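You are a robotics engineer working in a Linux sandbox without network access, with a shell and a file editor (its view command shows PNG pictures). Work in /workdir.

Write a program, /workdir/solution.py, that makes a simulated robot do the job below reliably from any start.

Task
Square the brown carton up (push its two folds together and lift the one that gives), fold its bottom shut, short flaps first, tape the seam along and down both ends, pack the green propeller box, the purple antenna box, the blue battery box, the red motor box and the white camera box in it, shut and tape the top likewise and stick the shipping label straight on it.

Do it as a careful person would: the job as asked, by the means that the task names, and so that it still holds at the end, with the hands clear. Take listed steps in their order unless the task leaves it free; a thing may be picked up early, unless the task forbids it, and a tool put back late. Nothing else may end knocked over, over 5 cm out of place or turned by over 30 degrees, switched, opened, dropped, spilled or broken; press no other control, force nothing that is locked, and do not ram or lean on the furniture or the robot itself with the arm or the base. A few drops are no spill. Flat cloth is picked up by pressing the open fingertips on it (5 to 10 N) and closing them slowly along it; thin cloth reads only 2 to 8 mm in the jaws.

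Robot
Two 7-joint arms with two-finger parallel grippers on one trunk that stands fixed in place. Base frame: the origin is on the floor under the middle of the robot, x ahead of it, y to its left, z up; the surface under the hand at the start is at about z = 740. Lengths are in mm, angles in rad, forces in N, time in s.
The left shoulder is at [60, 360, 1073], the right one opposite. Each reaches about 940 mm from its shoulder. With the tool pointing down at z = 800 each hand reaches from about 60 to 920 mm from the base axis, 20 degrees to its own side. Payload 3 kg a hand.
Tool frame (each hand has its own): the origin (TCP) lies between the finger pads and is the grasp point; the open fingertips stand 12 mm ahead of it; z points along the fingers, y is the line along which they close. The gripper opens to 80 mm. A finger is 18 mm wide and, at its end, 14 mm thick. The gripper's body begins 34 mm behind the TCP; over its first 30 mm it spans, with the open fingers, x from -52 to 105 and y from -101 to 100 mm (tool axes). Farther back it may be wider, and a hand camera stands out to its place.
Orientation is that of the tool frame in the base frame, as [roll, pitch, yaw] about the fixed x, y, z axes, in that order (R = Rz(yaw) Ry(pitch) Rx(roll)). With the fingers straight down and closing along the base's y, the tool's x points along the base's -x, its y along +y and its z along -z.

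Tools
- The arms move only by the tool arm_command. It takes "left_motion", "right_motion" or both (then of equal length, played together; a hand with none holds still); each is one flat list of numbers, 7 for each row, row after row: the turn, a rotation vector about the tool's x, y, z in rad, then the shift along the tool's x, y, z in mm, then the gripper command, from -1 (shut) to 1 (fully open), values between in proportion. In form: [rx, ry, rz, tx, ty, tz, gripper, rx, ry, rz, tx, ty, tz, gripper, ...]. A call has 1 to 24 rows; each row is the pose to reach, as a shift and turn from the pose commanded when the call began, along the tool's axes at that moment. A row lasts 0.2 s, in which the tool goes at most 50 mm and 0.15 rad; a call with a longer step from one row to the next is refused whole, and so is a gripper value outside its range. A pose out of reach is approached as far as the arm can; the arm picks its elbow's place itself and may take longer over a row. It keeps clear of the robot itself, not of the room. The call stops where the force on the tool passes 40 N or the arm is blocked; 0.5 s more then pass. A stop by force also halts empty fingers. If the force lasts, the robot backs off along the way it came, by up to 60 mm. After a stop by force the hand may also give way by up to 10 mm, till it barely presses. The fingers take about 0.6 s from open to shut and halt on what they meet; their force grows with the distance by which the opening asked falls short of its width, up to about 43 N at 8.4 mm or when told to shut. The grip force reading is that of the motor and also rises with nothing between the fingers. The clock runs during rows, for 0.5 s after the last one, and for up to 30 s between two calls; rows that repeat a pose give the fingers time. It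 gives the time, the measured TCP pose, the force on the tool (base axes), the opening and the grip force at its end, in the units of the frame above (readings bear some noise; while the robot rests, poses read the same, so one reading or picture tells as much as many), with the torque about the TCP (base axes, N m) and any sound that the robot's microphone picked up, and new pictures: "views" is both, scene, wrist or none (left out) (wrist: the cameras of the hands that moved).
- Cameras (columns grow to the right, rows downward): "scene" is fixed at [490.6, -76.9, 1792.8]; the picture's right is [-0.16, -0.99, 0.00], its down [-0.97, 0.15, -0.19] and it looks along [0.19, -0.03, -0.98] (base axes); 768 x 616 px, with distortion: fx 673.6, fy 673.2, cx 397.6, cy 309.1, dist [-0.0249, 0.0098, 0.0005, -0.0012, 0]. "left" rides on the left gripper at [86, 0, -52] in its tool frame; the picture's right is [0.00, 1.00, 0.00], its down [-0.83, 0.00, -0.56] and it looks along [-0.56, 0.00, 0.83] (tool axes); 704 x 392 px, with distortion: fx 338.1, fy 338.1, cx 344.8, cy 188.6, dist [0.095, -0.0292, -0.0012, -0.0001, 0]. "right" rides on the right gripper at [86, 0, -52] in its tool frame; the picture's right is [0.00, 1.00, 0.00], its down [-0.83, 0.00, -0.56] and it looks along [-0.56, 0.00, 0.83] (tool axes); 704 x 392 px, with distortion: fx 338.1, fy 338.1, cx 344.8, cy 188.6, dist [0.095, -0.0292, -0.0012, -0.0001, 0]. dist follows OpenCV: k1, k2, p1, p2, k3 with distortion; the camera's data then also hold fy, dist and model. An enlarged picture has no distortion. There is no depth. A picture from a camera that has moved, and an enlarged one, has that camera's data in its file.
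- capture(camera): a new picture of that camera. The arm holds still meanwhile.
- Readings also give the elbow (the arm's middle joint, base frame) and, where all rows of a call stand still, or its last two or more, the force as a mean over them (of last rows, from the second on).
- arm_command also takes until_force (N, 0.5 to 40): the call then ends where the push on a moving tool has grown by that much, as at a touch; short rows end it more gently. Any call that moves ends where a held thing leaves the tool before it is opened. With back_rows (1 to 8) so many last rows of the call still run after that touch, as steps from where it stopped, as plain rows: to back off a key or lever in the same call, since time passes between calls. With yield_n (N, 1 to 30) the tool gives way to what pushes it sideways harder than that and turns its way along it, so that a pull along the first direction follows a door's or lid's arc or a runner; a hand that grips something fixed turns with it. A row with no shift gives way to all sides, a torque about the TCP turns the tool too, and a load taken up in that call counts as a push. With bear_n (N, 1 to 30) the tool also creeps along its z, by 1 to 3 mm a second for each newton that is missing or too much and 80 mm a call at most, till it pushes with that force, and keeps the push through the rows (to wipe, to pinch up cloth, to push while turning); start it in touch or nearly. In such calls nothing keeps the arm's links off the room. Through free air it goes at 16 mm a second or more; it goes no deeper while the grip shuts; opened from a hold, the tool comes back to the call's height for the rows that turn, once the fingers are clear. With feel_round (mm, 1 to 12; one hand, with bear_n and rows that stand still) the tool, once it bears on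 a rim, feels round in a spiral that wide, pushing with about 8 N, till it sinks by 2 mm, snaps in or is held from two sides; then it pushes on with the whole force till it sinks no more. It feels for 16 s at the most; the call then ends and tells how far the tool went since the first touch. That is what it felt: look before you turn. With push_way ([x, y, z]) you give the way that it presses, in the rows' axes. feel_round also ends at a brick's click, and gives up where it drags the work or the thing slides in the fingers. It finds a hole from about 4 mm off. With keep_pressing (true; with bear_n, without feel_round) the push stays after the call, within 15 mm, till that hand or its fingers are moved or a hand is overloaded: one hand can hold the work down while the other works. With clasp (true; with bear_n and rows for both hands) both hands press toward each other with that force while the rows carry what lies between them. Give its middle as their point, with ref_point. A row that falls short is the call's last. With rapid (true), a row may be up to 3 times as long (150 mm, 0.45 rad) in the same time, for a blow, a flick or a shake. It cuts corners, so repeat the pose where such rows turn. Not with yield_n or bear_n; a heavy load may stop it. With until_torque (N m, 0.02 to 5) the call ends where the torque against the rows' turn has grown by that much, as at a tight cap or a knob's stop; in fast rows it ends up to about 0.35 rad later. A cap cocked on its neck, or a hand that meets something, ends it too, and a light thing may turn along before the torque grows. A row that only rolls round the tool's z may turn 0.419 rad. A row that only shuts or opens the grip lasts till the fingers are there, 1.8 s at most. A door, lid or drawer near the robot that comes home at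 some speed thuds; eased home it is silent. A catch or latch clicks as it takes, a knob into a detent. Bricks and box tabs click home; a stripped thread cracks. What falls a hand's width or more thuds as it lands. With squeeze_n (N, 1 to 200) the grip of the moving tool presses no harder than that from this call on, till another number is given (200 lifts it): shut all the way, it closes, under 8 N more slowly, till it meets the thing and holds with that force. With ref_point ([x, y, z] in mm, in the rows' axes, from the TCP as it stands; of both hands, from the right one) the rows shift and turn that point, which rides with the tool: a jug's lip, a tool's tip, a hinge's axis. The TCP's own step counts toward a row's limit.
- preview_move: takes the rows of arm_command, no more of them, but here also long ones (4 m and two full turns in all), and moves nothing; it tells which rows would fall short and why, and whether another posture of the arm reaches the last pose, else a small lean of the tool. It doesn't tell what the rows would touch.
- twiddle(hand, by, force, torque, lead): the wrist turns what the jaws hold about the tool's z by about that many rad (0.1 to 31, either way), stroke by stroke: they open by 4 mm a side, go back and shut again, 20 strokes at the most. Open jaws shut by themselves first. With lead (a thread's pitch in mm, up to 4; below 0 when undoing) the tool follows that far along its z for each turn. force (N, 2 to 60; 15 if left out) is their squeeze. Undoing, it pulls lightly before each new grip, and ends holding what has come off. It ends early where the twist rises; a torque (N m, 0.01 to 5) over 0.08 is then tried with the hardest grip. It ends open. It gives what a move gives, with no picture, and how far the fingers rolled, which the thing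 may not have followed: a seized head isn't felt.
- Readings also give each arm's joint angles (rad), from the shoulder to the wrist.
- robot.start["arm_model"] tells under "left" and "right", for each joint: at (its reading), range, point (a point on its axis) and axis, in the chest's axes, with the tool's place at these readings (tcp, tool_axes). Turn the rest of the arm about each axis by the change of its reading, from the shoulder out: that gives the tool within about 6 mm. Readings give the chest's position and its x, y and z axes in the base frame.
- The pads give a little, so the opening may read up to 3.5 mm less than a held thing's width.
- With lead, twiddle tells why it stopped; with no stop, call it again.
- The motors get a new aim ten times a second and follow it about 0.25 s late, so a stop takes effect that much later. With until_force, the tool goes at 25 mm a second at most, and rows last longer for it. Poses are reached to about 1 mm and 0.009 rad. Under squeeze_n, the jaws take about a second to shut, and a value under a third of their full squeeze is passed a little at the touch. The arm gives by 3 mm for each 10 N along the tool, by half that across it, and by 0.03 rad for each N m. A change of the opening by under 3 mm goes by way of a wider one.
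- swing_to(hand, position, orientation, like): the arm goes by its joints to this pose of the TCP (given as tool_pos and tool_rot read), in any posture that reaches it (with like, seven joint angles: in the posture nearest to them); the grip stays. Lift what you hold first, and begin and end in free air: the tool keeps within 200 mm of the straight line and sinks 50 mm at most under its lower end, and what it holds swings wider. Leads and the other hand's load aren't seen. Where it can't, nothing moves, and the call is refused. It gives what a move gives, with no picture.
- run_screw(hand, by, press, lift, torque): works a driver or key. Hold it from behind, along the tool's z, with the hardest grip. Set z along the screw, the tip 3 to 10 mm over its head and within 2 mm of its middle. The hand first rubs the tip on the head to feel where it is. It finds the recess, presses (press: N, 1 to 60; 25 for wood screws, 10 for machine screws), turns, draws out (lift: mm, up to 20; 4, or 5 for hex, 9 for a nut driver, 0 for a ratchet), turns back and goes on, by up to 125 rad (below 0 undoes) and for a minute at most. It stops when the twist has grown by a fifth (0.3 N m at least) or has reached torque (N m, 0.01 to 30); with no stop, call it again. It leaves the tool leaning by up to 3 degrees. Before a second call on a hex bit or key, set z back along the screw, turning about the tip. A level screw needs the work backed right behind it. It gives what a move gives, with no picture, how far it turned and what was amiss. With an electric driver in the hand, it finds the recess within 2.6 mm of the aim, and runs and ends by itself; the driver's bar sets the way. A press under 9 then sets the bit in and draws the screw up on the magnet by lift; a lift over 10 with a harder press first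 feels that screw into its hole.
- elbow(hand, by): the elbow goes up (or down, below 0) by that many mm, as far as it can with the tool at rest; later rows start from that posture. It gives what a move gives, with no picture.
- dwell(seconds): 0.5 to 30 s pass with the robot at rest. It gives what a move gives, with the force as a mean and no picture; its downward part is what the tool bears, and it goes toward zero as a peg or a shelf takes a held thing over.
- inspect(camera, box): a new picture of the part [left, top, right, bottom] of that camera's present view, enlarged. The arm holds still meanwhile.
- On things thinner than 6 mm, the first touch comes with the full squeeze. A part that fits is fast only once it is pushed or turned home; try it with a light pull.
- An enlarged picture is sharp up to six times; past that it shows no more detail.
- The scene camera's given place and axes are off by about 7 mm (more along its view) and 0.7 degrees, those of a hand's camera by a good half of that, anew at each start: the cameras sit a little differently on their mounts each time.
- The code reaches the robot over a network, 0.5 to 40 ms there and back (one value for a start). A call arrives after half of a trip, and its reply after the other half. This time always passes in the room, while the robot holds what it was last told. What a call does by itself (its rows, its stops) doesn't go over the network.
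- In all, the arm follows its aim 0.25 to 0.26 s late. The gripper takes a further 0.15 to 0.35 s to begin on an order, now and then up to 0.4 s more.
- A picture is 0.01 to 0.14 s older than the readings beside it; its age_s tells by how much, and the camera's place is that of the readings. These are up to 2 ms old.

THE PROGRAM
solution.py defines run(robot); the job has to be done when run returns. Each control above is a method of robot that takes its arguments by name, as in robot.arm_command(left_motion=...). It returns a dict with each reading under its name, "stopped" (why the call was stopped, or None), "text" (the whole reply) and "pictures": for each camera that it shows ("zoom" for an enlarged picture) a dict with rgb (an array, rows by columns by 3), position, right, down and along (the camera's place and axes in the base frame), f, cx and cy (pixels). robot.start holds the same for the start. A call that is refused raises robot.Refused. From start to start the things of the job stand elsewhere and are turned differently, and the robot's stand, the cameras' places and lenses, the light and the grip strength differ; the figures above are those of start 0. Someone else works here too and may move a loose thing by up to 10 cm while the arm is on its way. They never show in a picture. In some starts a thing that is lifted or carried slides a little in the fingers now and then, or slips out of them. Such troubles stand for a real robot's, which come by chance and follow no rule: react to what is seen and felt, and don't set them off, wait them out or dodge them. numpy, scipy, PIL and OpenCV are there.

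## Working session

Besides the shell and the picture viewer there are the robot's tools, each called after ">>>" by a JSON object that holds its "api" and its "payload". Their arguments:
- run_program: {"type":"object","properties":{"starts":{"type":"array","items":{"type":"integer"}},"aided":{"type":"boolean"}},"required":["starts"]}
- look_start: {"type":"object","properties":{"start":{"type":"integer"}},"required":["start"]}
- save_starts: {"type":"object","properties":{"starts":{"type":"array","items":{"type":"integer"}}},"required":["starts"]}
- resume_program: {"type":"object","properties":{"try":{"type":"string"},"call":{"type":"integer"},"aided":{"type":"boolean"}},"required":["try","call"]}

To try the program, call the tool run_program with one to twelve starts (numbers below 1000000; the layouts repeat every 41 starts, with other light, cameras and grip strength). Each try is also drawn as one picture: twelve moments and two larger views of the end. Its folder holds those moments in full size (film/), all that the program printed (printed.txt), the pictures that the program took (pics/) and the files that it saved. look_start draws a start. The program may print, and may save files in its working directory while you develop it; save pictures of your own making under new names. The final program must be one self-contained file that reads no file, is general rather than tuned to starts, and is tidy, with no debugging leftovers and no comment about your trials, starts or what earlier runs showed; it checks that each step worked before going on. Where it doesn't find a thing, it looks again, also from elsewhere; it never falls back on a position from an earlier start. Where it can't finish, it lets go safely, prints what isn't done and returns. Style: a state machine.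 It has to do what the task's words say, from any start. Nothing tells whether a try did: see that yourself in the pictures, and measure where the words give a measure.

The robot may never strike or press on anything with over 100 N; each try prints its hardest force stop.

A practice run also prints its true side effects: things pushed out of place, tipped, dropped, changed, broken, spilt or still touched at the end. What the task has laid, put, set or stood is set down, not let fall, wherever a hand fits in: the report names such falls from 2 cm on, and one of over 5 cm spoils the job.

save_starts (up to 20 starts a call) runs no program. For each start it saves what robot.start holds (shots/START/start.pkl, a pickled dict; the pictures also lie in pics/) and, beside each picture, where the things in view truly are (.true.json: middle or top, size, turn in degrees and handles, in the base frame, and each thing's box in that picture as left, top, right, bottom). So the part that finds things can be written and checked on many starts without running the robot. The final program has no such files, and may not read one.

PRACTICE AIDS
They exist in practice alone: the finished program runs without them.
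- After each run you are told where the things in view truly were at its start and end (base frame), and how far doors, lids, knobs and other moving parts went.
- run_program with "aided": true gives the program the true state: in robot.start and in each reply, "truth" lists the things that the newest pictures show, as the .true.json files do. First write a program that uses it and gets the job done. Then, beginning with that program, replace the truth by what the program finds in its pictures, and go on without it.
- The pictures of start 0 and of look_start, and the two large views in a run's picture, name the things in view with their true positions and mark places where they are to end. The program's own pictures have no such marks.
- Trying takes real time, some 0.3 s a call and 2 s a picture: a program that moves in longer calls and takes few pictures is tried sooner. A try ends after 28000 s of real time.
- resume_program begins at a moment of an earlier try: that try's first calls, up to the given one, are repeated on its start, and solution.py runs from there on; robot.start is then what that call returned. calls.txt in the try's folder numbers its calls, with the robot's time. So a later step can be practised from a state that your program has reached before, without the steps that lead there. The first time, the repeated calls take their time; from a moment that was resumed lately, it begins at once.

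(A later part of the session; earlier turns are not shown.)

```bash
cd /workdir; sed -n 288,480p src/70_job.py
```

```text
            except (Trouble, self.robot.Refused) as trouble:
                print(f'while letting go: {trouble}')
                self.loads = {hand: pose for hand, pose in self.loads.items() if arms.opening(hand) > 8}

    # ------------------------------------------------------------ states

    def survey(self):
        """Calibrate the hands' cameras, find everything and choose where to work."""
        eyes, table = self.eyes, self.table
        mounted = {hand: eyes.mount(hand) for hand in HANDS}
        views = {hand: [] for hand in HANDS}
        for poses in SURVEY:
            self.arms.travel(poses)
            for hand in HANDS:
                mounted[hand] = mounted[hand] or eyes.mount(hand)
                views[hand].append(eyes.look(hand))
        for hand in HANDS:
            eyes.learn_wood(hand, views[hand])
        flat = find_large(flat_shape(), [views['left'][1], *views['right']], Place(620, -220, 0), 250,
                          np.arange(-180, 180, 6)).place
        self.carton = Carton('flat', flat)
        from_sides = self.locate_carton()
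        flat = self.carton.place
        from_front = self.pictures_from(**{hand: gaze(flat(z=TABLE) + 135 * SIDE[hand] * Y, downward(), 400)
                                           for hand in HANDS})
        for hand, *pair in zip(HANDS, from_sides, from_front):
            views[hand] += pair
            eyes.trim(hand, views[hand], flat_shape(), flat)
        self.locate_carton(from_sides + from_front)
        overview = views['left'][:2] + views['right'][:2]
        table.edge = find_table_edge(overview)
        table.places['board'] = find_large(table.shape('board'), [*overview[1:], *from_front], Place(880, -250, 0), 200,
                                           np.arange(-35, 36, 4)).place
        table.places['shirts'] = find_large(table.shape('shirts'), views['left'][:1], Place(700, 350, 0), 200, [0]).place
        for name in ('gun', 'feeder', *BOXES):
            if not self.recognise(name, overview):
                self.rest('left' if name == 'gun' else 'right')
                self.find(name, 'right' if name == 'gun' else 'left')
        table.gun_home = table.places['gun']
        table.choose_spot()
        table.choose_gun_stand()
        self.squaring_place = table.choose_squaring_place()
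        return 'clear'

    def clear(self):
        """Move the boxes out of the room that the work on the carton needs, to places from which they can be packed."""
        table = self.table
        self.route = table.choose_route(self.carton.place, self.squaring_place)
        needed = np.vstack([balls_within(np.vstack(table.work_balls()), table.spot), table.sweep(self.route),
                            balls_within(table.squaring_balls(), self.squaring_place)])

        def room(name, place):
            return clearance(needed, placed(table.shape(name).hull, place))

        def good(name, place, margin=25):
            return room(name, place) > margin and table.packing_grasp(name, place, table.spot)

        names = [name for name in BOXES if not good(name, table.places[name], 8)]
        if names:
            self.make(table.rearrangement(names, good, self.carton.blocks()))
            return 'clear'
        return 'slide'

    def slide(self):
        """Slide the flat carton to the place where it is squared."""
        before = self.carton.place
        self.locate_carton()
        here = self.carton.place
        if here.gap(before) > 25:
            return 'clear'
        if here.near(self.squaring_place, 15, 7):
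            return 'square'
        route = [here._replace(yaw=self.route[0].yaw + wrap(here.yaw - self.route[0].yaw)), *self.route[1:]]
        quarter = 90 * round((45 - (route[0].yaw + route[-1].yaw) / 2) / 90)
        press = fingertip([0, -25, TABLE + 12], downward(quarter), 80)
        path = [press.within(a.toward(b, share)) for a, b in zip(route, route[1:]) for share in np.linspace(0, 1, 5)]
        self.travel(left=REST['left'], right=path[0].shifted(50 * Z))
        self.press_and_slide('right', path, 12, 12)
        self.carton = self.carton._replace(place=route[-1])
        self.locate_carton()
        self.route = [self.carton.place, self.squaring_place]
        return 'slide'

    def square(self):
        """Push the folds together, lift the one that gives, and bend the carton past square."""
        arms, before = self.arms, self.carton.place
        self.locate_carton(self.pictures_from(**{hand: fold_pose(hand, 2, 0, -10).within(before).shifted(170 * Z).opened(80)
                                                 for hand in HANDS}))
        place = self.carton.place
        if place.gap(before) > 25:
            return 'clear'
        for gap, up, step in ((14, 20, 48), (10, 5, 10), (7, 1.5, 3), (5, 0, 2)):
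            arms.both(lambda hand: [fold_pose(hand, 2, 0, -gap).shifted(up * Z)], place, step=step)
        arms.both(squaring_path, place, step=12, turn=4.5, loaded=True)
        for hand, shifts in (('right', ((0, -30, 0), (0, -50, 20), (0, -100, 50))), ('left', ((0, 25, 0), (0, 60, 100)))):
            arms.go(hand, *(arms.aim[hand].shifted(place.axes @ shift) for shift in shifts), step=6, loaded=True)
        self.carton = Carton('lying', place.moved(0, 46), skew=-16)
        return 'assess'

    def assess(self):
        """See how the carton lies, and go on from there."""
        spot, place = self.table.spot, self.carton.place
        if 'square the carton' in self.todo:
            flat = place if self.carton.attitude == 'flat' else place.moved(0, -46)
            guesses = [Carton('flat', flat)] + [Carton('lying', flat.moved(0, 46), skew=skew) for skew in (-8, -25, -34)]
        elif 'tape the bottom' in self.todo:
            guesses = [Carton('lying', self.squaring_place.moved(0, 46), skew=-8), Carton('inverted', spot.moved(turn=90))]
        else:
            guesses = [Carton('inverted', place, SHUT), Carton('upright', spot)]
        self.locate_carton(others=guesses)
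        attitude = self.carton.attitude
        if attitude != 'flat':
            self.finished('square the carton')
        if attitude == 'inverted':
            return 'fold_shorts' if 'tape the bottom' in self.todo else 'flip'
        return {'flat': 'clear', 'lying': 'stand', 'upright': 'spread'}[attitude]

    def stand(self):
        """Stand the carton on the spot, bottom up and crosswise."""
        lying, spot = self.carton, self.table.spot
        middle = TABLE + CARD / 2 + HALF_SHORT * np.cos(np.radians(lying.skew))
        start = lying.place.moved(0, STAND_OFFSET * np.tan(np.radians(lying.skew)))
        self.carry(clasp_pose, HALF_LONG + CARD / 2, (start, middle + STAND_OFFSET, -45),
                   (spot.moved(STAND_OFFSET), MIDDLE['inverted'] - 1, 45), TABLE + 190)
        self.carton = Carton('inverted', spot.moved(turn=90), skew=3)
        return 'assess'

    def fold_shorts(self):
        attitude = self.carton.attitude
        least, rest = {'inverted': (84, 90), 'upright': (44, 52)}[attitude]
        for _ in range(3):
            place = self.carton.place
            self.travel(**{hand: short_flap_path(hand, attitude)[0].within(place) for hand in HANDS})
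            self.arms.both(lambda hand: short_flap_path(hand, attitude)[1:2], place)
            self.arms.both(lambda hand: short_flap_path(hand, attitude)[2:], place, step=10)
            self.carton = self.carton._replace(flaps=(rest, rest, *self.carton.flaps[2:]))
            self.locate_carton()
            if min(self.carton.flaps[:2]) > least:
                break
        return 'turn' if attitude == 'inverted' else 'fold_longs'

    def turn(self):
        """Bring the carton lengthwise onto the spot."""
        if self.carton.place.near(self.table.spot, 15, 6):
            return 'fold_longs'
        self.lead('right', self.table.spot)
        return 'turn'

    def fold_longs(self):
        """Bend the long flaps flat; the left hand then holds both down while the right one leaves."""
        arms = self.arms
        if not self.table.gun_lies_at(self.table.gun_stand):
            return 'fetch_gun'
        if self.tried('fold_longs') > 1 or self.todo[0].startswith('tape'):
            self.locate_carton(others=[self.carton._replace(flaps=AJAR)])
        attitude, place, flaps, _ = self.carton
        if not place.near(self.table.spot, 30, 9) and self.carton.can_be_led('right'):
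            return 'turn'
        paths = {hand: [pose.within(place) for pose in closing_path(hand, attitude, angle)]
                 for hand, angle in zip(HANDS, flaps[:1:-1])}

        def close(*hands):
            self.travel(**{hand: paths[hand][0] for hand in hands})
            arms.move({hand: paths[hand][1:2] for hand in hands})
            arms.move({hand: paths[hand][2:3] for hand in hands}, step=15)
            if arms.move({hand: paths[hand][3:] for hand in hands}, step=15, loaded=True, until_force=22):
                raise Trouble('the long flaps do not go down')

        if attitude == 'upright' and min(flaps[2:]) < -25:
            hold = [pose.within(place) for pose in holding_path()]
            self.travel(left=hold[0], right=paths['right'][0])
            arms.go('left', hold[1])
            arms.go('left', *hold[2:], step=8)
            close('right')
            arms.go('left', hold[0].shifted(place.axes @ [0, 100, 30]), loaded=True)
            close('left')
        else:
            close(*HANDS)
        arms.go('left', *(long_flap_pose('left', attitude, *stage).within(place)
                          for stage in ((70, 45), (45, 45), (20, 45), (0, 45, 15), (0, 130, 60))), loaded=True)
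        self.carton = self.carton._replace(flaps=(90, 90, 90, 50))
        place = self.glance(self.pictures_from(left=self.watch_pose('left', True)))
        self.travel(left=catching_pose(attitude, 0, 110, 70).within(place))
        arms.go('left', catching_pose(attitude, 0, 10, 50).within(place))
        arms.go('left', catching_pose(attitude, 0, 10).within(place))
        arms.go('left', *(catching_pose(attitude, angle).within(place) for angle in range(0, 91, 10)), step=8, loaded=True)
        arms.go('right', *(long_flap_pose('right', attitude, *stage).within(place)
                           for stage in ((70, 45), (45, 45), (20, 45), (0, 45, 15), (0, 130, 90))), loaded=True)
        arms.go('left', straddle_pose(attitude).within(place), step=3, turn=3, loaded=True)
        if not 4 < arms.force('left')[2] < 30:
            raise Trouble('the left hand does not hold the flaps down')
        self.carton = self.carton._replace(flaps=SHUT)
        self.finished(f'shut the {FACE[attitude]}')
```

```bash
cd /workdir; cat src/50_arms.py; cat dev/wrap.py; cat dev/build.py
```

```text
# ---------------------------------------------------------------- arms

REST = {hand: Pose(np.array([500, -50 + 530 * SIDE[hand], HIGH]), downward(-60 * SIDE[hand]), 80) for hand in HANDS}


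class Trouble(Exception):
    """A step did not go as it should."""


class OutOfReach(Trouble):
    """An arm could not follow its path."""


class Arms:
    """Moves the hands along poses given in the base frame."""

    def __init__(self, robot):
        self.robot, self.reply = robot, robot.start
        self.aim = {hand: self.pose(hand) for hand in HANDS}

    def pose(self, hand):
        axes = Rotation.from_euler('xyz', self.reply[hand + '_tool_rot']).as_matrix()
        return Pose(np.array(self.reply[hand + '_tool_pos'], float), axes, self.opening(hand))

    def opening(self, hand):
        return self.reply[hand + '_opening']

    def force(self, hand):
        return np.array(self.reply.get(hand + '_mean force', self.reply[hand + '_contact_force']))

    def _resume_from_reading(self, hand):
        self.aim[hand] = self.pose(hand).opened(self.aim[hand].opening)

    def _rows(self, paths, step, turn):
        """Cut the paths into rows. Paths with equally many poses keep in step."""
        legs = {}
        for hand, path in paths.items():
            legs[hand], last = [], self.aim[hand]
            for pose in path:
                pose = pose.opened(last.opening) if pose.opening is None else pose
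                angle = np.degrees(Rotation.from_matrix(last.axes.T @ pose.axes).magnitude())
                count = max(np.linalg.norm(pose.point - last.point) / step, angle / turn, 1)
                legs[hand].append((last, pose, math.ceil(count)))
                last = pose
        in_step = len({len(path) for path in paths.values()}) == 1
        rows = {hand: [] for hand in paths}
        for hand in paths:
            for k, (last, pose, count) in enumerate(legs[hand]):
                count = max(other[k][2] for other in legs.values()) if in_step else count
                rows[hand] += [last.toward(pose, share) for share in np.arange(1, count + 1) / count]
        length = max((len(r) for r in rows.values()), default=0)
        return {hand: r + r[-1:] * (length - len(r)) for hand, r in rows.items()}, length

    def move(self, paths, step=48, turn=8.4, loaded=False, **options):
        """Follow a path of poses with each given hand. Tells whether a force that was asked for ended it.

        In free air the move also makes up for the arm's present error; a loaded move keeps the arm's tension.
        """
        if not loaded:
            for hand in paths:
                self._resume_from_reading(hand)
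        rows, length = self._rows(paths, step, turn)
        for first in range(0, length, 24):
            motions = {}
            for hand in paths:
                start, numbers = self.aim[hand], []
                for row in rows[hand][first:first + 24]:
                    numbers += [*Rotation.from_matrix(start.axes.T @ row.axes).as_rotvec(),
                                *(row.point - start.point) @ start.axes, np.clip(row.opening / 40 - 1, -1, 1)]
                    self.aim[hand] = row
                motions[hand + '_motion'] = [float(n) for n in numbers]
            self.reply = self.robot.arm_command(**motions, **options)
            stopped = self.reply['stopped']
            shorts = {hand: np.linalg.norm(self.pose(hand).point - self.aim[hand].point) for hand in paths}
            gave_way = stopped or 'bear_n' in options
            for hand, short in shorts.items():
                if gave_way or short > (7 if f'{hand} hand out of reach' in self.reply['text'] else 25):
                    self._resume_from_reading(hand)
            if max(shorts.values()) > 25 and not gave_way:
                raise OutOfReach(f'the {max(shorts, key=shorts.get)} hand fell {max(shorts.values()):.0f} mm short')
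            if stopped and 'as was asked' in stopped:
                return True
            if stopped:
                raise Trouble(stopped)
        return False

    def go(self, hand, *path, **options):
        return self.move({hand: path}, **options)

    def both(self, path_of, place, **options):
        """Move both hands along the paths that a function gives for each, in a place's frame."""
        return self.move({hand: [pose.within(place) for pose in path_of(hand)] for hand in HANDS}, **options)

    def touch(self, hand, pose, force, **options):
        return self.go(hand, pose, until_force=force, step=3, loaded=True, **options)

    def bear(self, hand, path, way, force, **options):
        """Follow a path while pressing along a way with a force."""
        push_way = [float(n) for n in way @ self.pose(hand).axes]
        self.go(hand, *path, bear_n=force, push_way=push_way, **options)

    def grip(self, hand, opening, **options):
        """Work the fingers where the hand is. Gives the opening that they reach."""
        self.go(hand, *[self.aim[hand].opened(opening)] * 3, loaded=True, **options)
        return self.opening(hand)

    def rise(self, hands, height):
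        """Lift hands to a height. If an arm cannot follow, they are set more upright on the way."""
        def paths(tilt):
            poses = {hand: self.pose(hand).opened(None) for hand in hands}
            return {hand: [drawn_in(hand, pose.righted(tilt).raised(height))] for hand, pose in poses.items()
                    if pose.point[2] < height - 15}

        try:
            self.move(paths(0))
        except OutOfReach:
            self.move(paths(35))

    def joints(self, hand):
        return np.array(self.reply[hand + '_joint angles'])

    def _turning_path(self, hand, pose):
        """A straight path to a pose, along which the wrist's joints turn evenly."""
        start, first, last = self.pose(hand), self.joints(hand), easy_posture(hand, pose)[0]
        forearms = [Rotation.from_matrix(p.axes) * wrist_turn(hand, q).inv() for p, q in ((start, first), (pose, last))]
        sway = (forearms[0].inv() * forearms[1]).as_rotvec()
        path = []
        for share in np.arange(1, 6) / 5:
            turn = forearms[0] * Rotation.from_rotvec(sway * share) * wrist_turn(hand, first + (last - first) * share)
            path.append(Pose(start.point + (pose.point - start.point) * share, turn.as_matrix(), pose.opening))
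        return path

    def _awkward(self, hand, wound):
        """Whether the arm is in a posture from which it may not follow: shoulder wound up or wrist turned over."""
        joints, easy = self.joints(hand), easy_posture(hand, self.pose(hand))[0]
        return abs(joints[2]) > wound or joints[5] < -.2 and abs(joints[4] - easy[4]) > 1.2

    def travel(self, poses, height=HIGH):
        """Bring hands to poses by way of a safe height. An arm that fares badly starts anew from the easy posture."""
        stuck = []
        for last_try in (False, True):
            self.rise(poses, height)
            for hand in poses:
                if hand in stuck or self._awkward(hand, 1.7):
                    self.swing(hand)
            try:
                self.move({hand: self._turning_path(hand, drawn_in(hand, pose.raised(height))) + [pose]
                           for hand, pose in poses.items()})
            except OutOfReach:
                if last_try:
                    raise
            stuck = [hand for hand, pose in poses.items()
                     if self._awkward(hand, 2.3) or np.linalg.norm(self.pose(hand).point - pose.point) > 25]
            if not stuck:
                break
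        for hand in poses:
            self._raise_elbow(hand)

    def _raise_elbow(self, hand):
        """An elbow that has sunk inward would be in the other arm's way."""
        inward = SIDE[hand] * unit(np.cross(self.pose(hand).back(207).point - SHOULDERS[hand], Z))
        if self.joints(hand)[1] > .3 and (self.reply[hand + '_elbow'] - SHOULDERS[hand]) @ inward > 60:
            self.reply = self.robot.elbow(hand=hand, by=150)

    def swing(self, hand):
        """Go by the joints into the easy posture, well out on the hand's own side, if there is a way."""
        for shift in ((0, 0, 50), (120, -100 * SIDE[hand], 120)):
            aside = REST[hand].shifted(shift)
            try:
                self.reply = self.robot.swing_to(
                    hand=hand, position=[float(n) for n in aside.point],
                    orientation=[float(n) for n in Rotation.from_matrix(aside.axes).as_euler('xyz')],
                    like=[float(n) for n in easy_posture(hand, aside)[0]])
            except self.robot.Refused:
                continue
            self._resume_from_reading(hand)
            if self.reply['stopped']:
                raise Trouble(self.reply['stopped'])
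            return


# ======== development logging (not part of the final program)
import re as _re, json as _json, time as _time, hashlib as _hl, traceback as _tb, sys as _sys
from numpy import array, float32, float64
_LOG = open('log.txt', 'w')
def _log(*a): print(*a, file=_LOG, flush=True)
def _r(v, n=1): return np.round(np.array(v, float), n).tolist()
class _Robot:
    def __init__(s, robot):
        s._r, s.start, s.Refused, s.n, s.t, s.truth = robot, robot.start, robot.Refused, FIRST_CALL, 0, {}
    def __getattr__(s, name):
        def call(**kw):
            r = getattr(s._r, name)(**kw); s.n += 1; s.t = r.get('time', s.t)
            f = _sys._getframe(1); st = []
            while f and f.f_code.co_name != 'run':
                st.append('%s:%d' % (f.f_code.co_name, f.f_lineno)); f = f.f_back
            st = [x for x in st[::-1] if not x.startswith(('move:', 'go:', '_', '<', 'wrapped'))]
            t = '%d t%.0f %s %s' % (s.n, s.t, name if name != 'arm_command' else '', '>'.join(st))
            if name == 'capture':
                tr = r.get('truth') or []
                s.truth.update({x['name'].replace('brown carton', 'c'): x for x in tr})
                open('truth.jsonl', 'a').write(_json.dumps([s.n, kw['camera'], tr, s.job_state()]) + '\n')
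                t += ' ' + kw['camera']
            else:
                for h in HANDS:
                    if h + '_motion' in kw or kw.get('hand') == h:
                        t += ' | %s %s F%s o%.1f q%s' % (h[0].upper(), _r(r[h + '_tool_pos']), _r(r[h + '_contact_force']), r[h + '_opening'], _r(r[h + '_joint angles'], 2))
                    elif np.linalg.norm(r[h + '_contact_force']) > 3.5: t += ' | (%s F%s)' % (h[0], _r(r[h + '_contact_force'], 0))
                odd = [l for l in r['text'].split('\n') if l.strip() and not _re.match(r'(time|left_|right_|chest|truth|stopped|\w+ joints allow|stops so far)', l)]
                if odd: t += ' TEXT ' + ' // '.join(odd).replace('out of reach, approached as far as the arm can', 'OOR')[:330]
                if r.get('stopped'): t += ' STOP ' + r['stopped'][:110]
                if r.get('sound'): t += ' SOUND ' + str(r['sound'])
            _log(t)
            return r
        return call
    def job_state(s):
        j = s.job
        return {'mounts': {h: [m.tolist() for m in v] for h, v in j.eyes.mounts.items()}, 'wood': {h: v.tolist() for h, v in j.eyes.wood.items()},
                'carton': j.carton and [j.carton.attitude, list(j.carton.place), list(j.carton.flaps), j.carton.skew], 'open': {h: j.arms.opening(h) for h in HANDS}}
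def _true_carton(T):
    try:
        v = T['c']; out = 'true y%.0f t%s ' % (v['yaw'], v.get('tilt'))
        w = [np.array(T[k]['centre']) for k in ('c left wall', 'c right wall') if k in T]
        if len(w) == 2: out += 'mid%s ' % _r((w[0] + w[1])[:2] / 2)
        return out + ' '.join('%s=%g' % (''.join(x[0] for x in n.split()[1:]), v['now']) for n, v in sorted(T.items()) if 'now' in v and abs(v['now']) > 3)
    except KeyError: return ''
def _wrap(cls, name, after):
    old = getattr(cls, name)
    def wrapped(self, *a, **k):
        t0 = _time.process_time(); r = old(self, *a, **k); after(self, a, r, _time.process_time() - t0); return r
    setattr(cls, name, wrapped)
def _fc(j, a, r, t):
    _log('     fit', r[0].attitude, _r(r[0].place), _r(r[0].flaps, 0), 'skew %.1f ev %.2f rad %d cpu %.1f' % (r[0].skew, r[1], a[2], t)); j._ev = max(getattr(j, '_ev', 0), r[1])
_wrap(Job, 'fit_carton', _fc)
def _lc(j, a, r, t):
    c = j.carton; _log('   FIT', c.attitude[:3], _r(c.place), *([] if c.attitude == 'flat' else [[int(x) for x in c.flaps], 'sk%.0f' % c.skew]), 'ev %.2f cpu %.0f' % (j._ev, t), _true_carton(j.robot.truth)); j._ev = 0
_wrap(Job, 'locate_carton', _lc)
def _rec(j, a, r, t):
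    n = a[0]; tr = [v for k, v in j.robot.truth.items() if k.startswith({'gun': 'red tape', 'feeder': 'shipping', 'red': 'red motor'}.get(n, n))]
    p = j.table.places.get(n); e = [999]
    if r and tr: e = [*(p.xy - tr[0]['centre'][:2]), wrap(p.yaw - tr[0]['yaw'], 90)]
    _log('     rec' if max(np.abs(e)) < 4 else '   REC', n, r, _r(p or []), *([j.table.lies[n].roll] if n == 'gun' else []), 'err', _r(e), 'cpu %.1f' % t, 'true', tr and (tr[0]['centre'], tr[0]['yaw'] + 90 * (n != 'gun'), tr[0].get('tilt')))
_wrap(Job, 'recognise', _rec)
_wrap(Table, 'rearrangement', lambda j, a, r, t: _log('   MOVE', r.name, r.hand, r.way, _r(r.start.point), _r(r.place), 'cpu %.1f' % t))
_wrap(Table, 'gun_move', lambda j, a, r, t: _log('   MOVE', r.name, j.lies['gun'].roll, _r(j.places['gun'], 0), r.hand, r.way, _r(r.start.point), _r(r.place), 'cpu %.1f' % t))
_wrap(Table, 'choose_squaring_place', lambda j, a, r, t: _log('   PLAN edge', j.edge, 'spot', _r(j.spot), 'sq', _r(r), 'home', _r(j.gun_home), 'stand', _r(j.gun_stand), {k: _r(j.places[k], 0) for k in ('board', 'shirts')}))
_wrap(Eyes, 'trim', lambda j, a, r, t: _log('     MOUNT', a[0], _r(np.degrees(Rotation.from_matrix(j.mounts[a[0]][0]).as_rotvec()), 2), _r(j.mounts[a[0]][1])))
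_wrap(Eyes, 'mount', lambda j, a, r, t: _log('     MOUNT0' if r else '   MOUNT0', a[0], r, _r(np.degrees(Rotation.from_matrix(j.mounts[a[0]][0]).as_rotvec()), 2), _r(j.mounts[a[0]][1])))
def _wrapf(name, fmt):
    old = globals()[name]
    def wrapped(*a, **k):
        r = old(*a, **k); s = fmt(a, r)
        if s: _log('    ' if name == 'sure' else '  ', name, s)
        return r
    globals()[name] = wrapped
_wrapf('sure', lambda a, r: a[0] and '%s e%.2f c%.2f s%.2f' % (_r(a[0].place), a[0].edges, a[0].colour, a[0].seen))
_wrapf('tape_cover', lambda a, r: '%.2f' % r)
_wrapf('area_inside', lambda a, r: r and '%s %d' % (a[1], r))
def _snapshot(j):
    with np.printoptions(threshold=10 ** 9, precision=6, linewidth=10 ** 9):
        return repr({'job': {k: getattr(j, k) for k in ('carton', 'squaring_place', 'route', 'loads', 'clasping', 'todo', 'look_alike', 'taped')}, 'eyes': {'mounts': j.eyes.mounts, 'wood': j.eyes.wood},
                     'table': {k: getattr(j.table, k) for k in ('edge', 'lies', 'places', 'spot', 'gun_home', 'gun_stand')}, 'arms': {'aim': j.arms.aim}})
class _Stop(BaseException): pass
def _state(name):
    old = getattr(Job, name)
    def wrapped(j):
        if name == STOP_AT[0]:
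            STOP_AT[1] -= 1
        open('states.jsonl', 'a').write(_json.dumps([j.robot.n, name, _snapshot(j)]) + '\n')
        if name == STOP_AT[0] and STOP_AT[1] <= 0: raise _Stop
        _log('STATE', name, 'call', j.robot.n, 't %.0f' % j.robot.t)
        try: return old(j)
        except Exception as e:
            _log('TROUBLE', name, repr(e)); _TR.append(1)
            if len(_TR) > MAX_TROUBLE: print('dev stop:', name, e, 'call', j.robot.n); _log(_tb.format_exc()); raise _Stop
            raise
    setattr(Job, name, wrapped)
_TR = []
for _n in [n for n in vars(Job)][list(vars(Job)).index('survey'):]:
    if callable(vars(Job)[_n]) and not _n.startswith('_'): _state(_n)
def run(robot):
    global SAVED, FIRST_CALL
    if SAVED:
        SAVED = min(SAVED, key=lambda x: abs(x[3] - robot.start['time'])); FIRST_CALL = SAVED[0]
        for h in HANDS: robot.start.setdefault('pictures', {})[h] = robot.capture(camera=h)['pictures'][h]
        FIRST_CALL += 2
    r = _Robot(robot); j = r.job = Job(r)
    if SAVED:
        d = eval(SAVED[2])
        for k, o in (('job', j), ('eyes', j.eyes), ('table', j.table), ('arms', j.arms)): vars(o).update(d[k])
        j.table.lies.update(d['table'].get('sizes', {})); j.table.gun_home = j.table.gun_home or j.table.places['gun']
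        if j.table.gun_stand is None: j.table.choose_gun_stand()
    try: j.run(*SAVED[1:2])
    except _Stop: pass
    except Exception: _log(_tb.format_exc()); print(_tb.format_exc()[-600:])
    print('end t %.0f calls %d' % (r.t, r.n))
"""build.py [final] [stop=state:n] [max=n] [resume=runs/xxx:call]"""
import sys,glob,json
o=dict(a.split('=') if '=' in a else (a,1) for a in sys.argv[1:])
s=''.join(open(f).read()+('\n' if i else '\n') for i,f in enumerate(sorted(glob.glob('/workdir/src/[1-9]*.py'))))
import re
s=re.sub(r'\n{4,}','\n\n\n',s).rstrip('\n')+'\n'
if 'final' not in o:
    saved=[]; first=0
    if 'resume' in o:
        for one in o['resume'].split(','):
            d,c=one.split(':'); first=int(c)
            if not d.startswith('runs'): d='runs/'+d
            x=[x for x in map(json.loads,open(f'/workdir/{d}/states.jsonl')) if x[0]==first][0 if 'firststate' in o else -1]
            if 'state' in o: x[1]=o['state']
            x.append(float(re.findall(r'STATE \w+ call %d t (\d+)'%first,open(f'/workdir/{d}/log.txt').read())[0]))
            saved.append(x)
    if 'exp' in o: s+='\n'+open('/workdir/dev/'+o['exp']).read()
    st=o.get('stop','none:1').split(':')
    s+=f"\nSAVED={saved!r}\nFIRST_CALL={first}\nSTOP_AT=[{st[0]!r},{int(st[1]) if len(st)>1 else 1}]\nMAX_TROUBLE={int(o.get('max',99))}\n"+open('/workdir/dev/wrap.py').read()
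open('/workdir/solution.py','w').write(s); compile(s,'solution.py','exec'); print(len(s.splitlines()),'lines')
```

```bash
cd /workdir; cat src/60_planning.py
```

```text
# ---------------------------------------------------------------- planning

WORK_POSES, TAPING_POSES = work_poses()
SPREAD = (0, 0, -75, -75)       # the top flaps during packing
# Per box: the pitch at which it is taken by its end (None: upright, in the middle), and the hand's x and y in the
# carton. The two long boxes go on the floor and the others on top of them, where the fingers can set them down.
PACKING = {'green': (24, 34, -26), 'purple': (28, 28, 26), 'blue': (None, 12, 26),
           'red': (None, 25, -24), 'white': (None, -25, -25)}
# A thing goes to a place while a hand goes from one pose to another; the way is 'dragged', 'slid', 'low' or 'high'.
Move = namedtuple('Move', 'name hand way start end place')
ARM_ROOM = 40                   # what the robot itself keeps free between its arms
SLACKS = (0, 5, 10)             # by which the margins round things shrink where no move is found


class Carton(namedtuple('Carton', 'attitude place flaps skew', defaults=[(0, 0, 0, 0), 0.0])):
    """The carton: 'flat', 'lying', 'inverted' or 'upright', with the angles of its upper flaps."""

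    def can_be_led(self, hand):
        """Whether the long flap at a hand's side stands up enough to be pinched."""
        return -25 < self.flaps[2 + (hand == 'left')] < 65

    def blocks(self):
        shape = flat_shape() if self.attitude == 'flat' else carton_shape(self.attitude, self.flaps, self.skew)
        return placed(shape.hull, self.place)


class Table:
    """What stands where, and the places and grasps that follow from it."""

    def __init__(self):
        self.edge = None
        self.shapes = {'feeder': feeder_shape(), 'board': board_shape(), 'shirts': shirts_shape()}
        self.lies = {'gun': READY, **BOXES}         # for a box, its length, width and height as it lies
        self.places = {}
        self.spot = None            # where the carton is worked on
        self.gun_home = None        # where the gun was found
        self.gun_stand = None       # where it waits while there is taping to do

    def shape(self, name):
        if name in BOXES:
            return box_shape(name, self.lies[name])
        return gun_shape(self.lies[name]) if name == 'gun' else self.shapes[name]

    def hull(self, name):
        return placed(self.shape(name).hull, self.places[name])

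    def blocks(self, without=()):
        return [block for name in self.places if name not in without for block in self.hull(name)]

    def fixtures(self, without=()):
        return self.blocks((*BOXES, *without))

    def obstacles(self, name, carton, slack=0):
        """What a hand has to keep clear of while it moves a thing. The slack takes from the margins."""
        return [Block(block.centre, block.half - slack, block.axes) for block in self.blocks([name]) + carton]

    def loose_boxes(self):
        return [name for name in BOXES if name in self.places]

    def work_balls(self):
        """The room that the hands, the gun and the carton need, in the frame of the spot."""
        hands = balls_along(WORK_POSES['left'] + WORK_POSES['right'])
        turning = np.column_stack([circle(0, 0, TABLE + 5, 138, 30), np.zeros(30)])
        floor = np.array([(x, y, TABLE + 5, 20) for x in range(-100, 101, 40) for y in range(-70, 71, 35)])
        gun = np.vstack([balls_along(p.opened(22) for p in TAPING_POSES)] + [gun_balls(p) for p in TAPING_POSES])
        return np.vstack([hands, turning, floor]), gun

    @staticmethod
    def room_between_arms(carton, gun):
        """Between the right arm at the gun and the left one that holds the flaps of the carton down."""
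        grasp = gun_grasp().within(gun)
        return between_balls(balls_along([grasp, grasp.back(35)], 'right'),
                             arm_balls('left', straddle_pose('upright').within(carton)))

    def choose_spot(self):
        """The place for the carton with the most room and reach to spare."""
        hands, gun = self.work_balls()
        pinch = label_pinch_pose().within(self.places['feeder'])
        pinch = balls_along([pinch, pinch.back(50)])
        shut = [Block.spanning((-109, 109), (-79, 79), (TABLE, top_of('upright')))]
        filling = [Pose(np.array([x, -26, TABLE + 72]), downward(180 * (x < 0))) for x in (-35, 35)]
        filling += short_flap_path('left', 'upright')[:2]
        clasp = flip_pose('left', HALF_SHORT, MIDDLE['upright'] + FLIP_OFFSET, 0)
        fixtures, but_gun = self.fixtures(), self.fixtures(['gun'])

        def spare(spot):
            reach = [reach_left('right', p.within(spot)) for p in TAPING_POSES + WORK_POSES['right'][-3:]]
            reach += [reach_left('left', p.within(spot)) for p in filling]
            rooms = [min(reach) - 5, 515 - max(reach), spot.x - 130 - self.edge]
            if min(rooms) > -10:
                rooms += [clearance(balls_within(hands, spot), fixtures), clearance(balls_within(gun, spot), but_gun),
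                          clearance(pinch, placed(shut, spot)), 55 - 100 * easy_posture('left', clasp.within(spot))[1],
                          self.room_between_arms(spot, self.gun_home) + 10]
            return -np.log(np.exp(-np.array(rooms) / 8).sum()) * 8 - 100 * (len(rooms) == 3) - spot.yaw / 5

        spots = itertools.product(range(490, 611, 12), range(-290, -30, 15), (20, 23, 26, 30))
        self.spot = max((Place(*spot) for spot in spots), key=spare)
        return spare(self.spot)

    def choose_gun_stand(self):
        """The gun's home, or a place near it if that leaves too little room between the arms."""
        home, hands = self.gun_home, balls_within(self.work_balls()[0], self.spot)
        obstacles = self.fixtures(['gun'])

        def worth(place):
            return min(self.room_between_arms(self.spot, place) - ARM_ROOM, clearance(self.rim('gun', place), obstacles) - 10,
                       clearance(hands, placed(self.shape('gun').hull, place)), 18) - place.gap(home) / 15

        places = [Place(home.x + x, home.y - y, yaw) for x in range(0, 151, 25) for y in (0, 20, 40) for yaw in (0, 12, 24)]
        self.gun_stand = home if self.room_between_arms(self.spot, home) > ARM_ROOM + 5 else max(places, key=worth)

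    def gun_lies_at(self, place):
        return self.lies['gun'] == READY and self.places['gun'].near(place, 25, 12)

    def squaring_balls(self):
        """The room needed to square the carton and to clasp it, in the flat carton's frame."""
        poses = [pose for hand in HANDS for pose in squaring_path(hand)[::4] + [fold_pose(hand, 2, 0, -12)]]
        poses += [clasp_pose(hand, half, TABLE + 120, -45).shifted(62 * Y) for hand in HANDS for half in (105, 140)]
        return np.vstack([balls_along(poses), block_balls(flat_shape().hull)])

    def choose_squaring_place(self):
        balls, fixtures = self.squaring_balls(), self.fixtures()

        def worth(place):
            room = min(clearance(balls_within(balls, place), fixtures), place.x - self.edge - 85, 25)
            return room - (place.gap(Place(max(self.spot.x - 60, 480), self.spot.y - 50, 0)) + 4 * abs(place.yaw)) / 15

        places = itertools.product(range(440, 581, 20), range(-350, -49, 15), (-16, -8, 0, 8, 16))
        return max((Place(*place) for place in places), key=worth)

    @staticmethod
    def sweep(route):
        rim = block_balls(flat_shape().hull, 20)
        rim = rim[rim[:, 2] > TABLE + 10]
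        return np.vstack([balls_within(rim, a.toward(b, share)) for a, b in zip(route, route[1:])
                          for share in np.linspace(0, 1, 2 + int(a.gap(b) / 15 + abs(a.yaw - b.yaw) / 4))])

    def choose_route(self, start, goal):
        """A way to slide the flat carton that touches no fixture and few boxes."""
        start = start._replace(yaw=goal.yaw + wrap(start.yaw - goal.yaw))
        fixtures = self.fixtures()

        def cost(route):
            balls = self.sweep(route)
            struck = sum(clearance(balls, self.hull(name)) < 8 for name in self.loose_boxes())
            length = sum(a.gap(b) for a, b in zip(route, route[1:]))
            return 20 * max(0, 8 - clearance(balls, fixtures)) + 10 * struck + length / 25

        routes = [[start, goal]]
        for x, y in itertools.product((-50, 0, 50), (-50, 0, 50, 100)):
            middle = Place(max(goal.x + x, self.edge + 75), goal.y + y, 0)
            routes.append([start, middle._replace(yaw=start.yaw), middle._replace(yaw=goal.yaw), goal])
        return min(routes, key=cost)

    @staticmethod
    def roomiest(hand, options, obstacles):
        """The best of some ways to take hold of a thing, or None if none is free."""
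        best, most = None, -np.inf
        for pose, awkward in sorted(options, key=lambda option: option[1]):
            if 15 - awkward > most:
                balls = balls_along([pose, pose.back(30), pose.back(70), pose.shifted(40 * Z), pose.shifted(90 * Z)])
                balls = np.vstack([balls, forearm_balls(hand, pose)])
                room = min(clearance(balls, obstacles), lowest(balls) - TABLE, 15)
                if room > 4 and room - awkward > most:
                    best, most = pose, room - awkward
        return best

    def is_free(self, hand, pose, obstacles):
        """Whether a hand can come to a pose with room round it and without folding its arm tightly."""
        return (within_reach(hand, pose) and reach_left(hand, pose) < 370
                and self.roomiest(hand, [(pose, 0)], obstacles) is not None)

    def packing_grasp(self, name, place, carton):
        """The grasp with which a box can go straight into the carton, once those before it are packed."""
        pitch = PACKING[name][0]
        before = list(BOXES)[:list(BOXES).index(name) + 1]
        obstacles = self.blocks(before) + placed(carton_shape('upright', SPREAD).blocks, carton)
        options = grasps('left', place, self.lies[name], [pitch or 0], (0, -8, 8), at_end=pitch is not None)
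        return self.roomiest('left', options, obstacles)

    def lifting_grasp(self, hand, name, place, obstacles):
        options = grasps(hand, place, self.lies[name], (0, 15, -15, 30, -30, 45, -45), (0, -8, 8, -15, 15, -20, 20))
        return self.roomiest(hand, options, obstacles)

    def rim(self, name, place):
        return block_balls(placed(self.shape(name).hull, place), 12)

    def lifts(self, hand, name, obstacles, good):
        """Moves that lift a box to a good, free place."""
        here = self.places[name]
        grasp = self.lifting_grasp(hand, name, here, obstacles)
        if grasp is None:
            return
        places = [Place(x, y, here.yaw + azimuth - azimuth_of(grasp.axes)) for azimuth in (45, 0, -45, -90, -135, -180)
                  for x in np.arange(max(self.edge + 70, 330), self.edge + 420, 25)
                  for y in np.arange(self.spot.y + 125, self.places['shirts'].y + 130, 25)]
        for place in sorted(places, key=lambda p: p.gap(here) + abs(wrap(p.yaw - here.yaw)) / 2):
            pose = grasp.carried(here, place)
            if (within_reach(hand, pose) and clearance(self.rim(name, place), obstacles) > 45
                    and clearance(balls_along([pose, pose.back(50)]), obstacles) > 10 and good(place)):
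                yield Move(name, hand, 'high', grasp, pose, place)

    def drags(self, hand, name, obstacles, good):
        """Moves that draw a thing along the table to a good place. The fingers press behind its middle, lest it tip."""
        here = self.places[name]
        least = min(clearance(self.rim(name, here), obstacles) - 1, 8)
        options = sorted(presses(hand, here, self.shape(name).tops), key=lambda option: option[1])
        poses = [pose for pose, _ in options if self.roomiest(hand, [(pose, 0)], obstacles)]
        for length, way in itertools.product((35, 60, 100, 150, 200) if poses else (), circle(0, 0, 0, 1, 16)):
            track = [Place(*(here() + way * d)[:2], here.yaw) for d in np.linspace(length, 0, length // 12)]
            if (track[0].x > self.edge + 60 and clearance(self.rim(name, track[0]), obstacles) > 12
                    and clearance(np.vstack([self.rim(name, p) for p in track]), obstacles) > least and good(track[0])):
                for pose in (pose.shifted(-behind * way) for behind in (10, 3) for pose in poses):
                    path = [pose.carried(here, place) for place in track]
                    if (within_reach(hand, path[0]) and self.roomiest(hand, [(pose, 0)], obstacles)
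                            and clearance(balls_along(path[::2], hand), obstacles) > 4):
                        yield Move(name, hand, 'dragged', pose, path[0], track[0])

    def rearrangement(self, names, good, carton):
        """A move that brings one of some boxes to a good place.

        Failing that, it brings one to where the left hand can lift it, takes a neighbour away, or draws one nearer.
        """
        def liftable(name, place):
            return self.lifting_grasp('left', name, place, self.obstacles(name, carton))

        def gap(place):
            return min(place.gap(self.places[name]) for name in names)

        def aside(name, place):
            return gap(place) > 190 and good(name, place)

        def nearer(name, place):
            handy = Place(self.edge + 150, self.spot.y + 330, 0)
            return place.gap(handy) < self.places[name].gap(handy) - 30

        stuck = [name for name in names if not liftable(name, self.places[name])]
        neighbours = [name for name in self.loose_boxes() if 0 < gap(self.places[name]) < 170]
        neighbours.sort(key=lambda name: gap(self.places[name]))
        goals = (good, names), (liftable, stuck), (aside, neighbours), (nearer, stuck)
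        for slack, (goal, chosen) in itertools.product(SLACKS, goals):
            for means, hand, name in itertools.product((self.lifts, self.drags), HANDS, chosen):
                for move in means(hand, name, self.obstacles(name, carton, slack), functools.partial(goal, name)):
                    return move
        raise Trouble('found no way to move the box that is ' + ' or '.join(names))

    def choose_gun_way(self, grasp, carton):
        """The low way for the gun that keeps farthest from the carton, the fixtures and the left arm."""
        obstacles = self.fixtures(['gun']) + carton.blocks()
        left = arm_balls('left', straddle_pose(carton.attitude).within(carton.place))

        def cost(end):
            rooms = [min(clearance(np.vstack([gun_balls(pose), hand_balls(pose.opened(22))]), obstacles),
                         between_balls(arm_balls('right', pose), left), reach_left('right', pose))
                     for pose in gun_way(grasp, carton.place, *end)]
            return np.square(np.minimum(rooms, 40) - 40).sum() + np.hypot(end[0] - 110, end[1] + 250)

        ends = itertools.product(range(20, 141, 30), range(-280, -159, 30))
        return gun_way(grasp, carton.place, *min(ends, key=cost))

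    def slides(self, hand, name, obstacles, good):
        """Moves that slide the gun to a good place, turning it toward its stand."""
        here = self.places[name]
        least = min(clearance(self.rim(name, here), obstacles) - 1, 8)
        poses = [pose.within(here) for pose in sliding_grasps(self.lies[name])]
        poses = [pose for pose in poses if self.is_free(hand, pose, obstacles + self.hull(name)[1:] * (pose.opening < 60))]
        turn = wrap(self.gun_stand.yaw - here.yaw)
        places = [Place(here.x + x, here.y + y, here.yaw + by) for x in range(-200, 151, 50) for y in range(-200, 51, 50)
                  for by in {np.clip(turn, -most, most) for most in (0, 45, 90)}] if poses else []
        for place in sorted(filter(self.on_table, places), key=self.way_to_stand):
            track = [here.toward(place, share) for share in np.linspace(1, 0, 12)]
            if (place != here and clearance(self.rim(name, place), obstacles) > 25
                    and clearance(np.vstack([self.rim(name, p) for p in track]), obstacles) > least and good(place)):
                for pose in poses:
                    path = [pose.carried(here, p) for p in track]
                    if (all(self.is_free(hand, p, ()) for p in path[::4])
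                            and clearance(balls_along(path, hand), obstacles) > 6):
                        yield Move(name, hand, 'slid', pose, path[0], place)

    def on_table(self, gun):
        """Whether the gun's middle is no nearer to an edge than is known to be safe."""
        return gun.x > self.edge + 150 and gun.y > self.gun_stand.y - 25

    def way_to_stand(self, gun):
        return gun.gap(self.gun_stand) + 2 * abs(wrap(gun.yaw - self.gun_stand.yaw))

    def gun_lifts(self, goal, obstacles):
        """Moves that lift the gun to a goal. If it does not lie on its plate, they tip it over near there."""
        here, lie = self.places['gun'], self.lies['gun']
        release = Pose(at_height(GUN_GRIP, TABLE + lie.release), rot(X, lie.tip) @ downward(0, -GUN_TILT - 1), 48)
        shifts = itertools.product(range(-150, 101, 50), range(0, 121, 40), (0, -20, 20, 180)) if lie.tip else [(0, 0, 0)]
        for x, y, turn in sorted(shifts, key=lambda shift: np.linalg.norm(np.subtract(shift, (0, max(lie.tip, 0), 0)))):
            place = Place(goal.x + x, goal.y + y, here.yaw + wrap(goal.yaw + turn - here.yaw))
            if not lie.tip or (self.is_free('right', release.within(place), obstacles)
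                               and clearance(self.rim('gun', place), obstacles) > 35):
                sweep = np.vstack([self.rim('gun', here.toward(place, share)) for share in np.linspace(.1, .9, 9)])
                way = 'low' if abs(place.yaw - here.yaw) < 70 and clearance(sweep, obstacles) > 20 else 'high'
                yield Move('gun', 'right', way, gun_grasp(lie, 48).within(here), release.within(place), place)

    def cramps_gun(self, carton):
        """Whether the carton is so near the gun that the hand cannot take it."""
        grasp = gun_grasp(self.lies['gun'], 48).within(self.places['gun'])
        return clearance(np.vstack([arm_balls('right', grasp), self.rim('gun', self.places['gun'])]), carton) < 5

    def choose_refuge(self, carton):
        """A free place for the carton, as far as may be from the corner round which the gun is carried."""
        obstacles = self.blocks(['gun'])

        def free(place):
            track = [carton._replace(place=carton.place.toward(place, share)) for share in (.4, .7, 1)]
            return (place.x - 135 > self.edge
                    and clearance(np.vstack([block_balls(c.blocks(), 15) for c in track]), obstacles) > 12)

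        shifts = sorted(itertools.product(range(-80, 21, 20), range(0, 141, 20)), key=lambda shift: shift[0] / 2 - shift[1])
        return next(filter(free, (self.spot.moved(*shift) for shift in shifts)), self.spot)

    def gun_move(self, goal, carton):
        """The next move that brings the gun toward a goal: a lift, else a move to where it can be lifted, or nearer."""
        def free(place, slack):
            return self.is_free('right', gun_grasp(self.lies['gun'], 48).within(place), self.obstacles('gun', carton, slack))

        def liftable(place):
            return self.on_table(place) and free(place, -15)

        def nearer(place):
            return self.on_table(place) and self.way_to_stand(place) < self.way_to_stand(here) - 40

        here = self.places['gun']
        for slack in SLACKS:
            obstacles = self.obstacles('gun', carton, slack)
            moves = [means(hand, 'gun', obstacles, good) for hand in HANDS[::-1] for good in (liftable, nearer)
                     for means in (self.slides, self.drags)]
            if free(here, slack):
                moves.insert(0, self.gun_lifts(goal, obstacles))
            for move in itertools.chain(*moves):
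                return move
        return None
```

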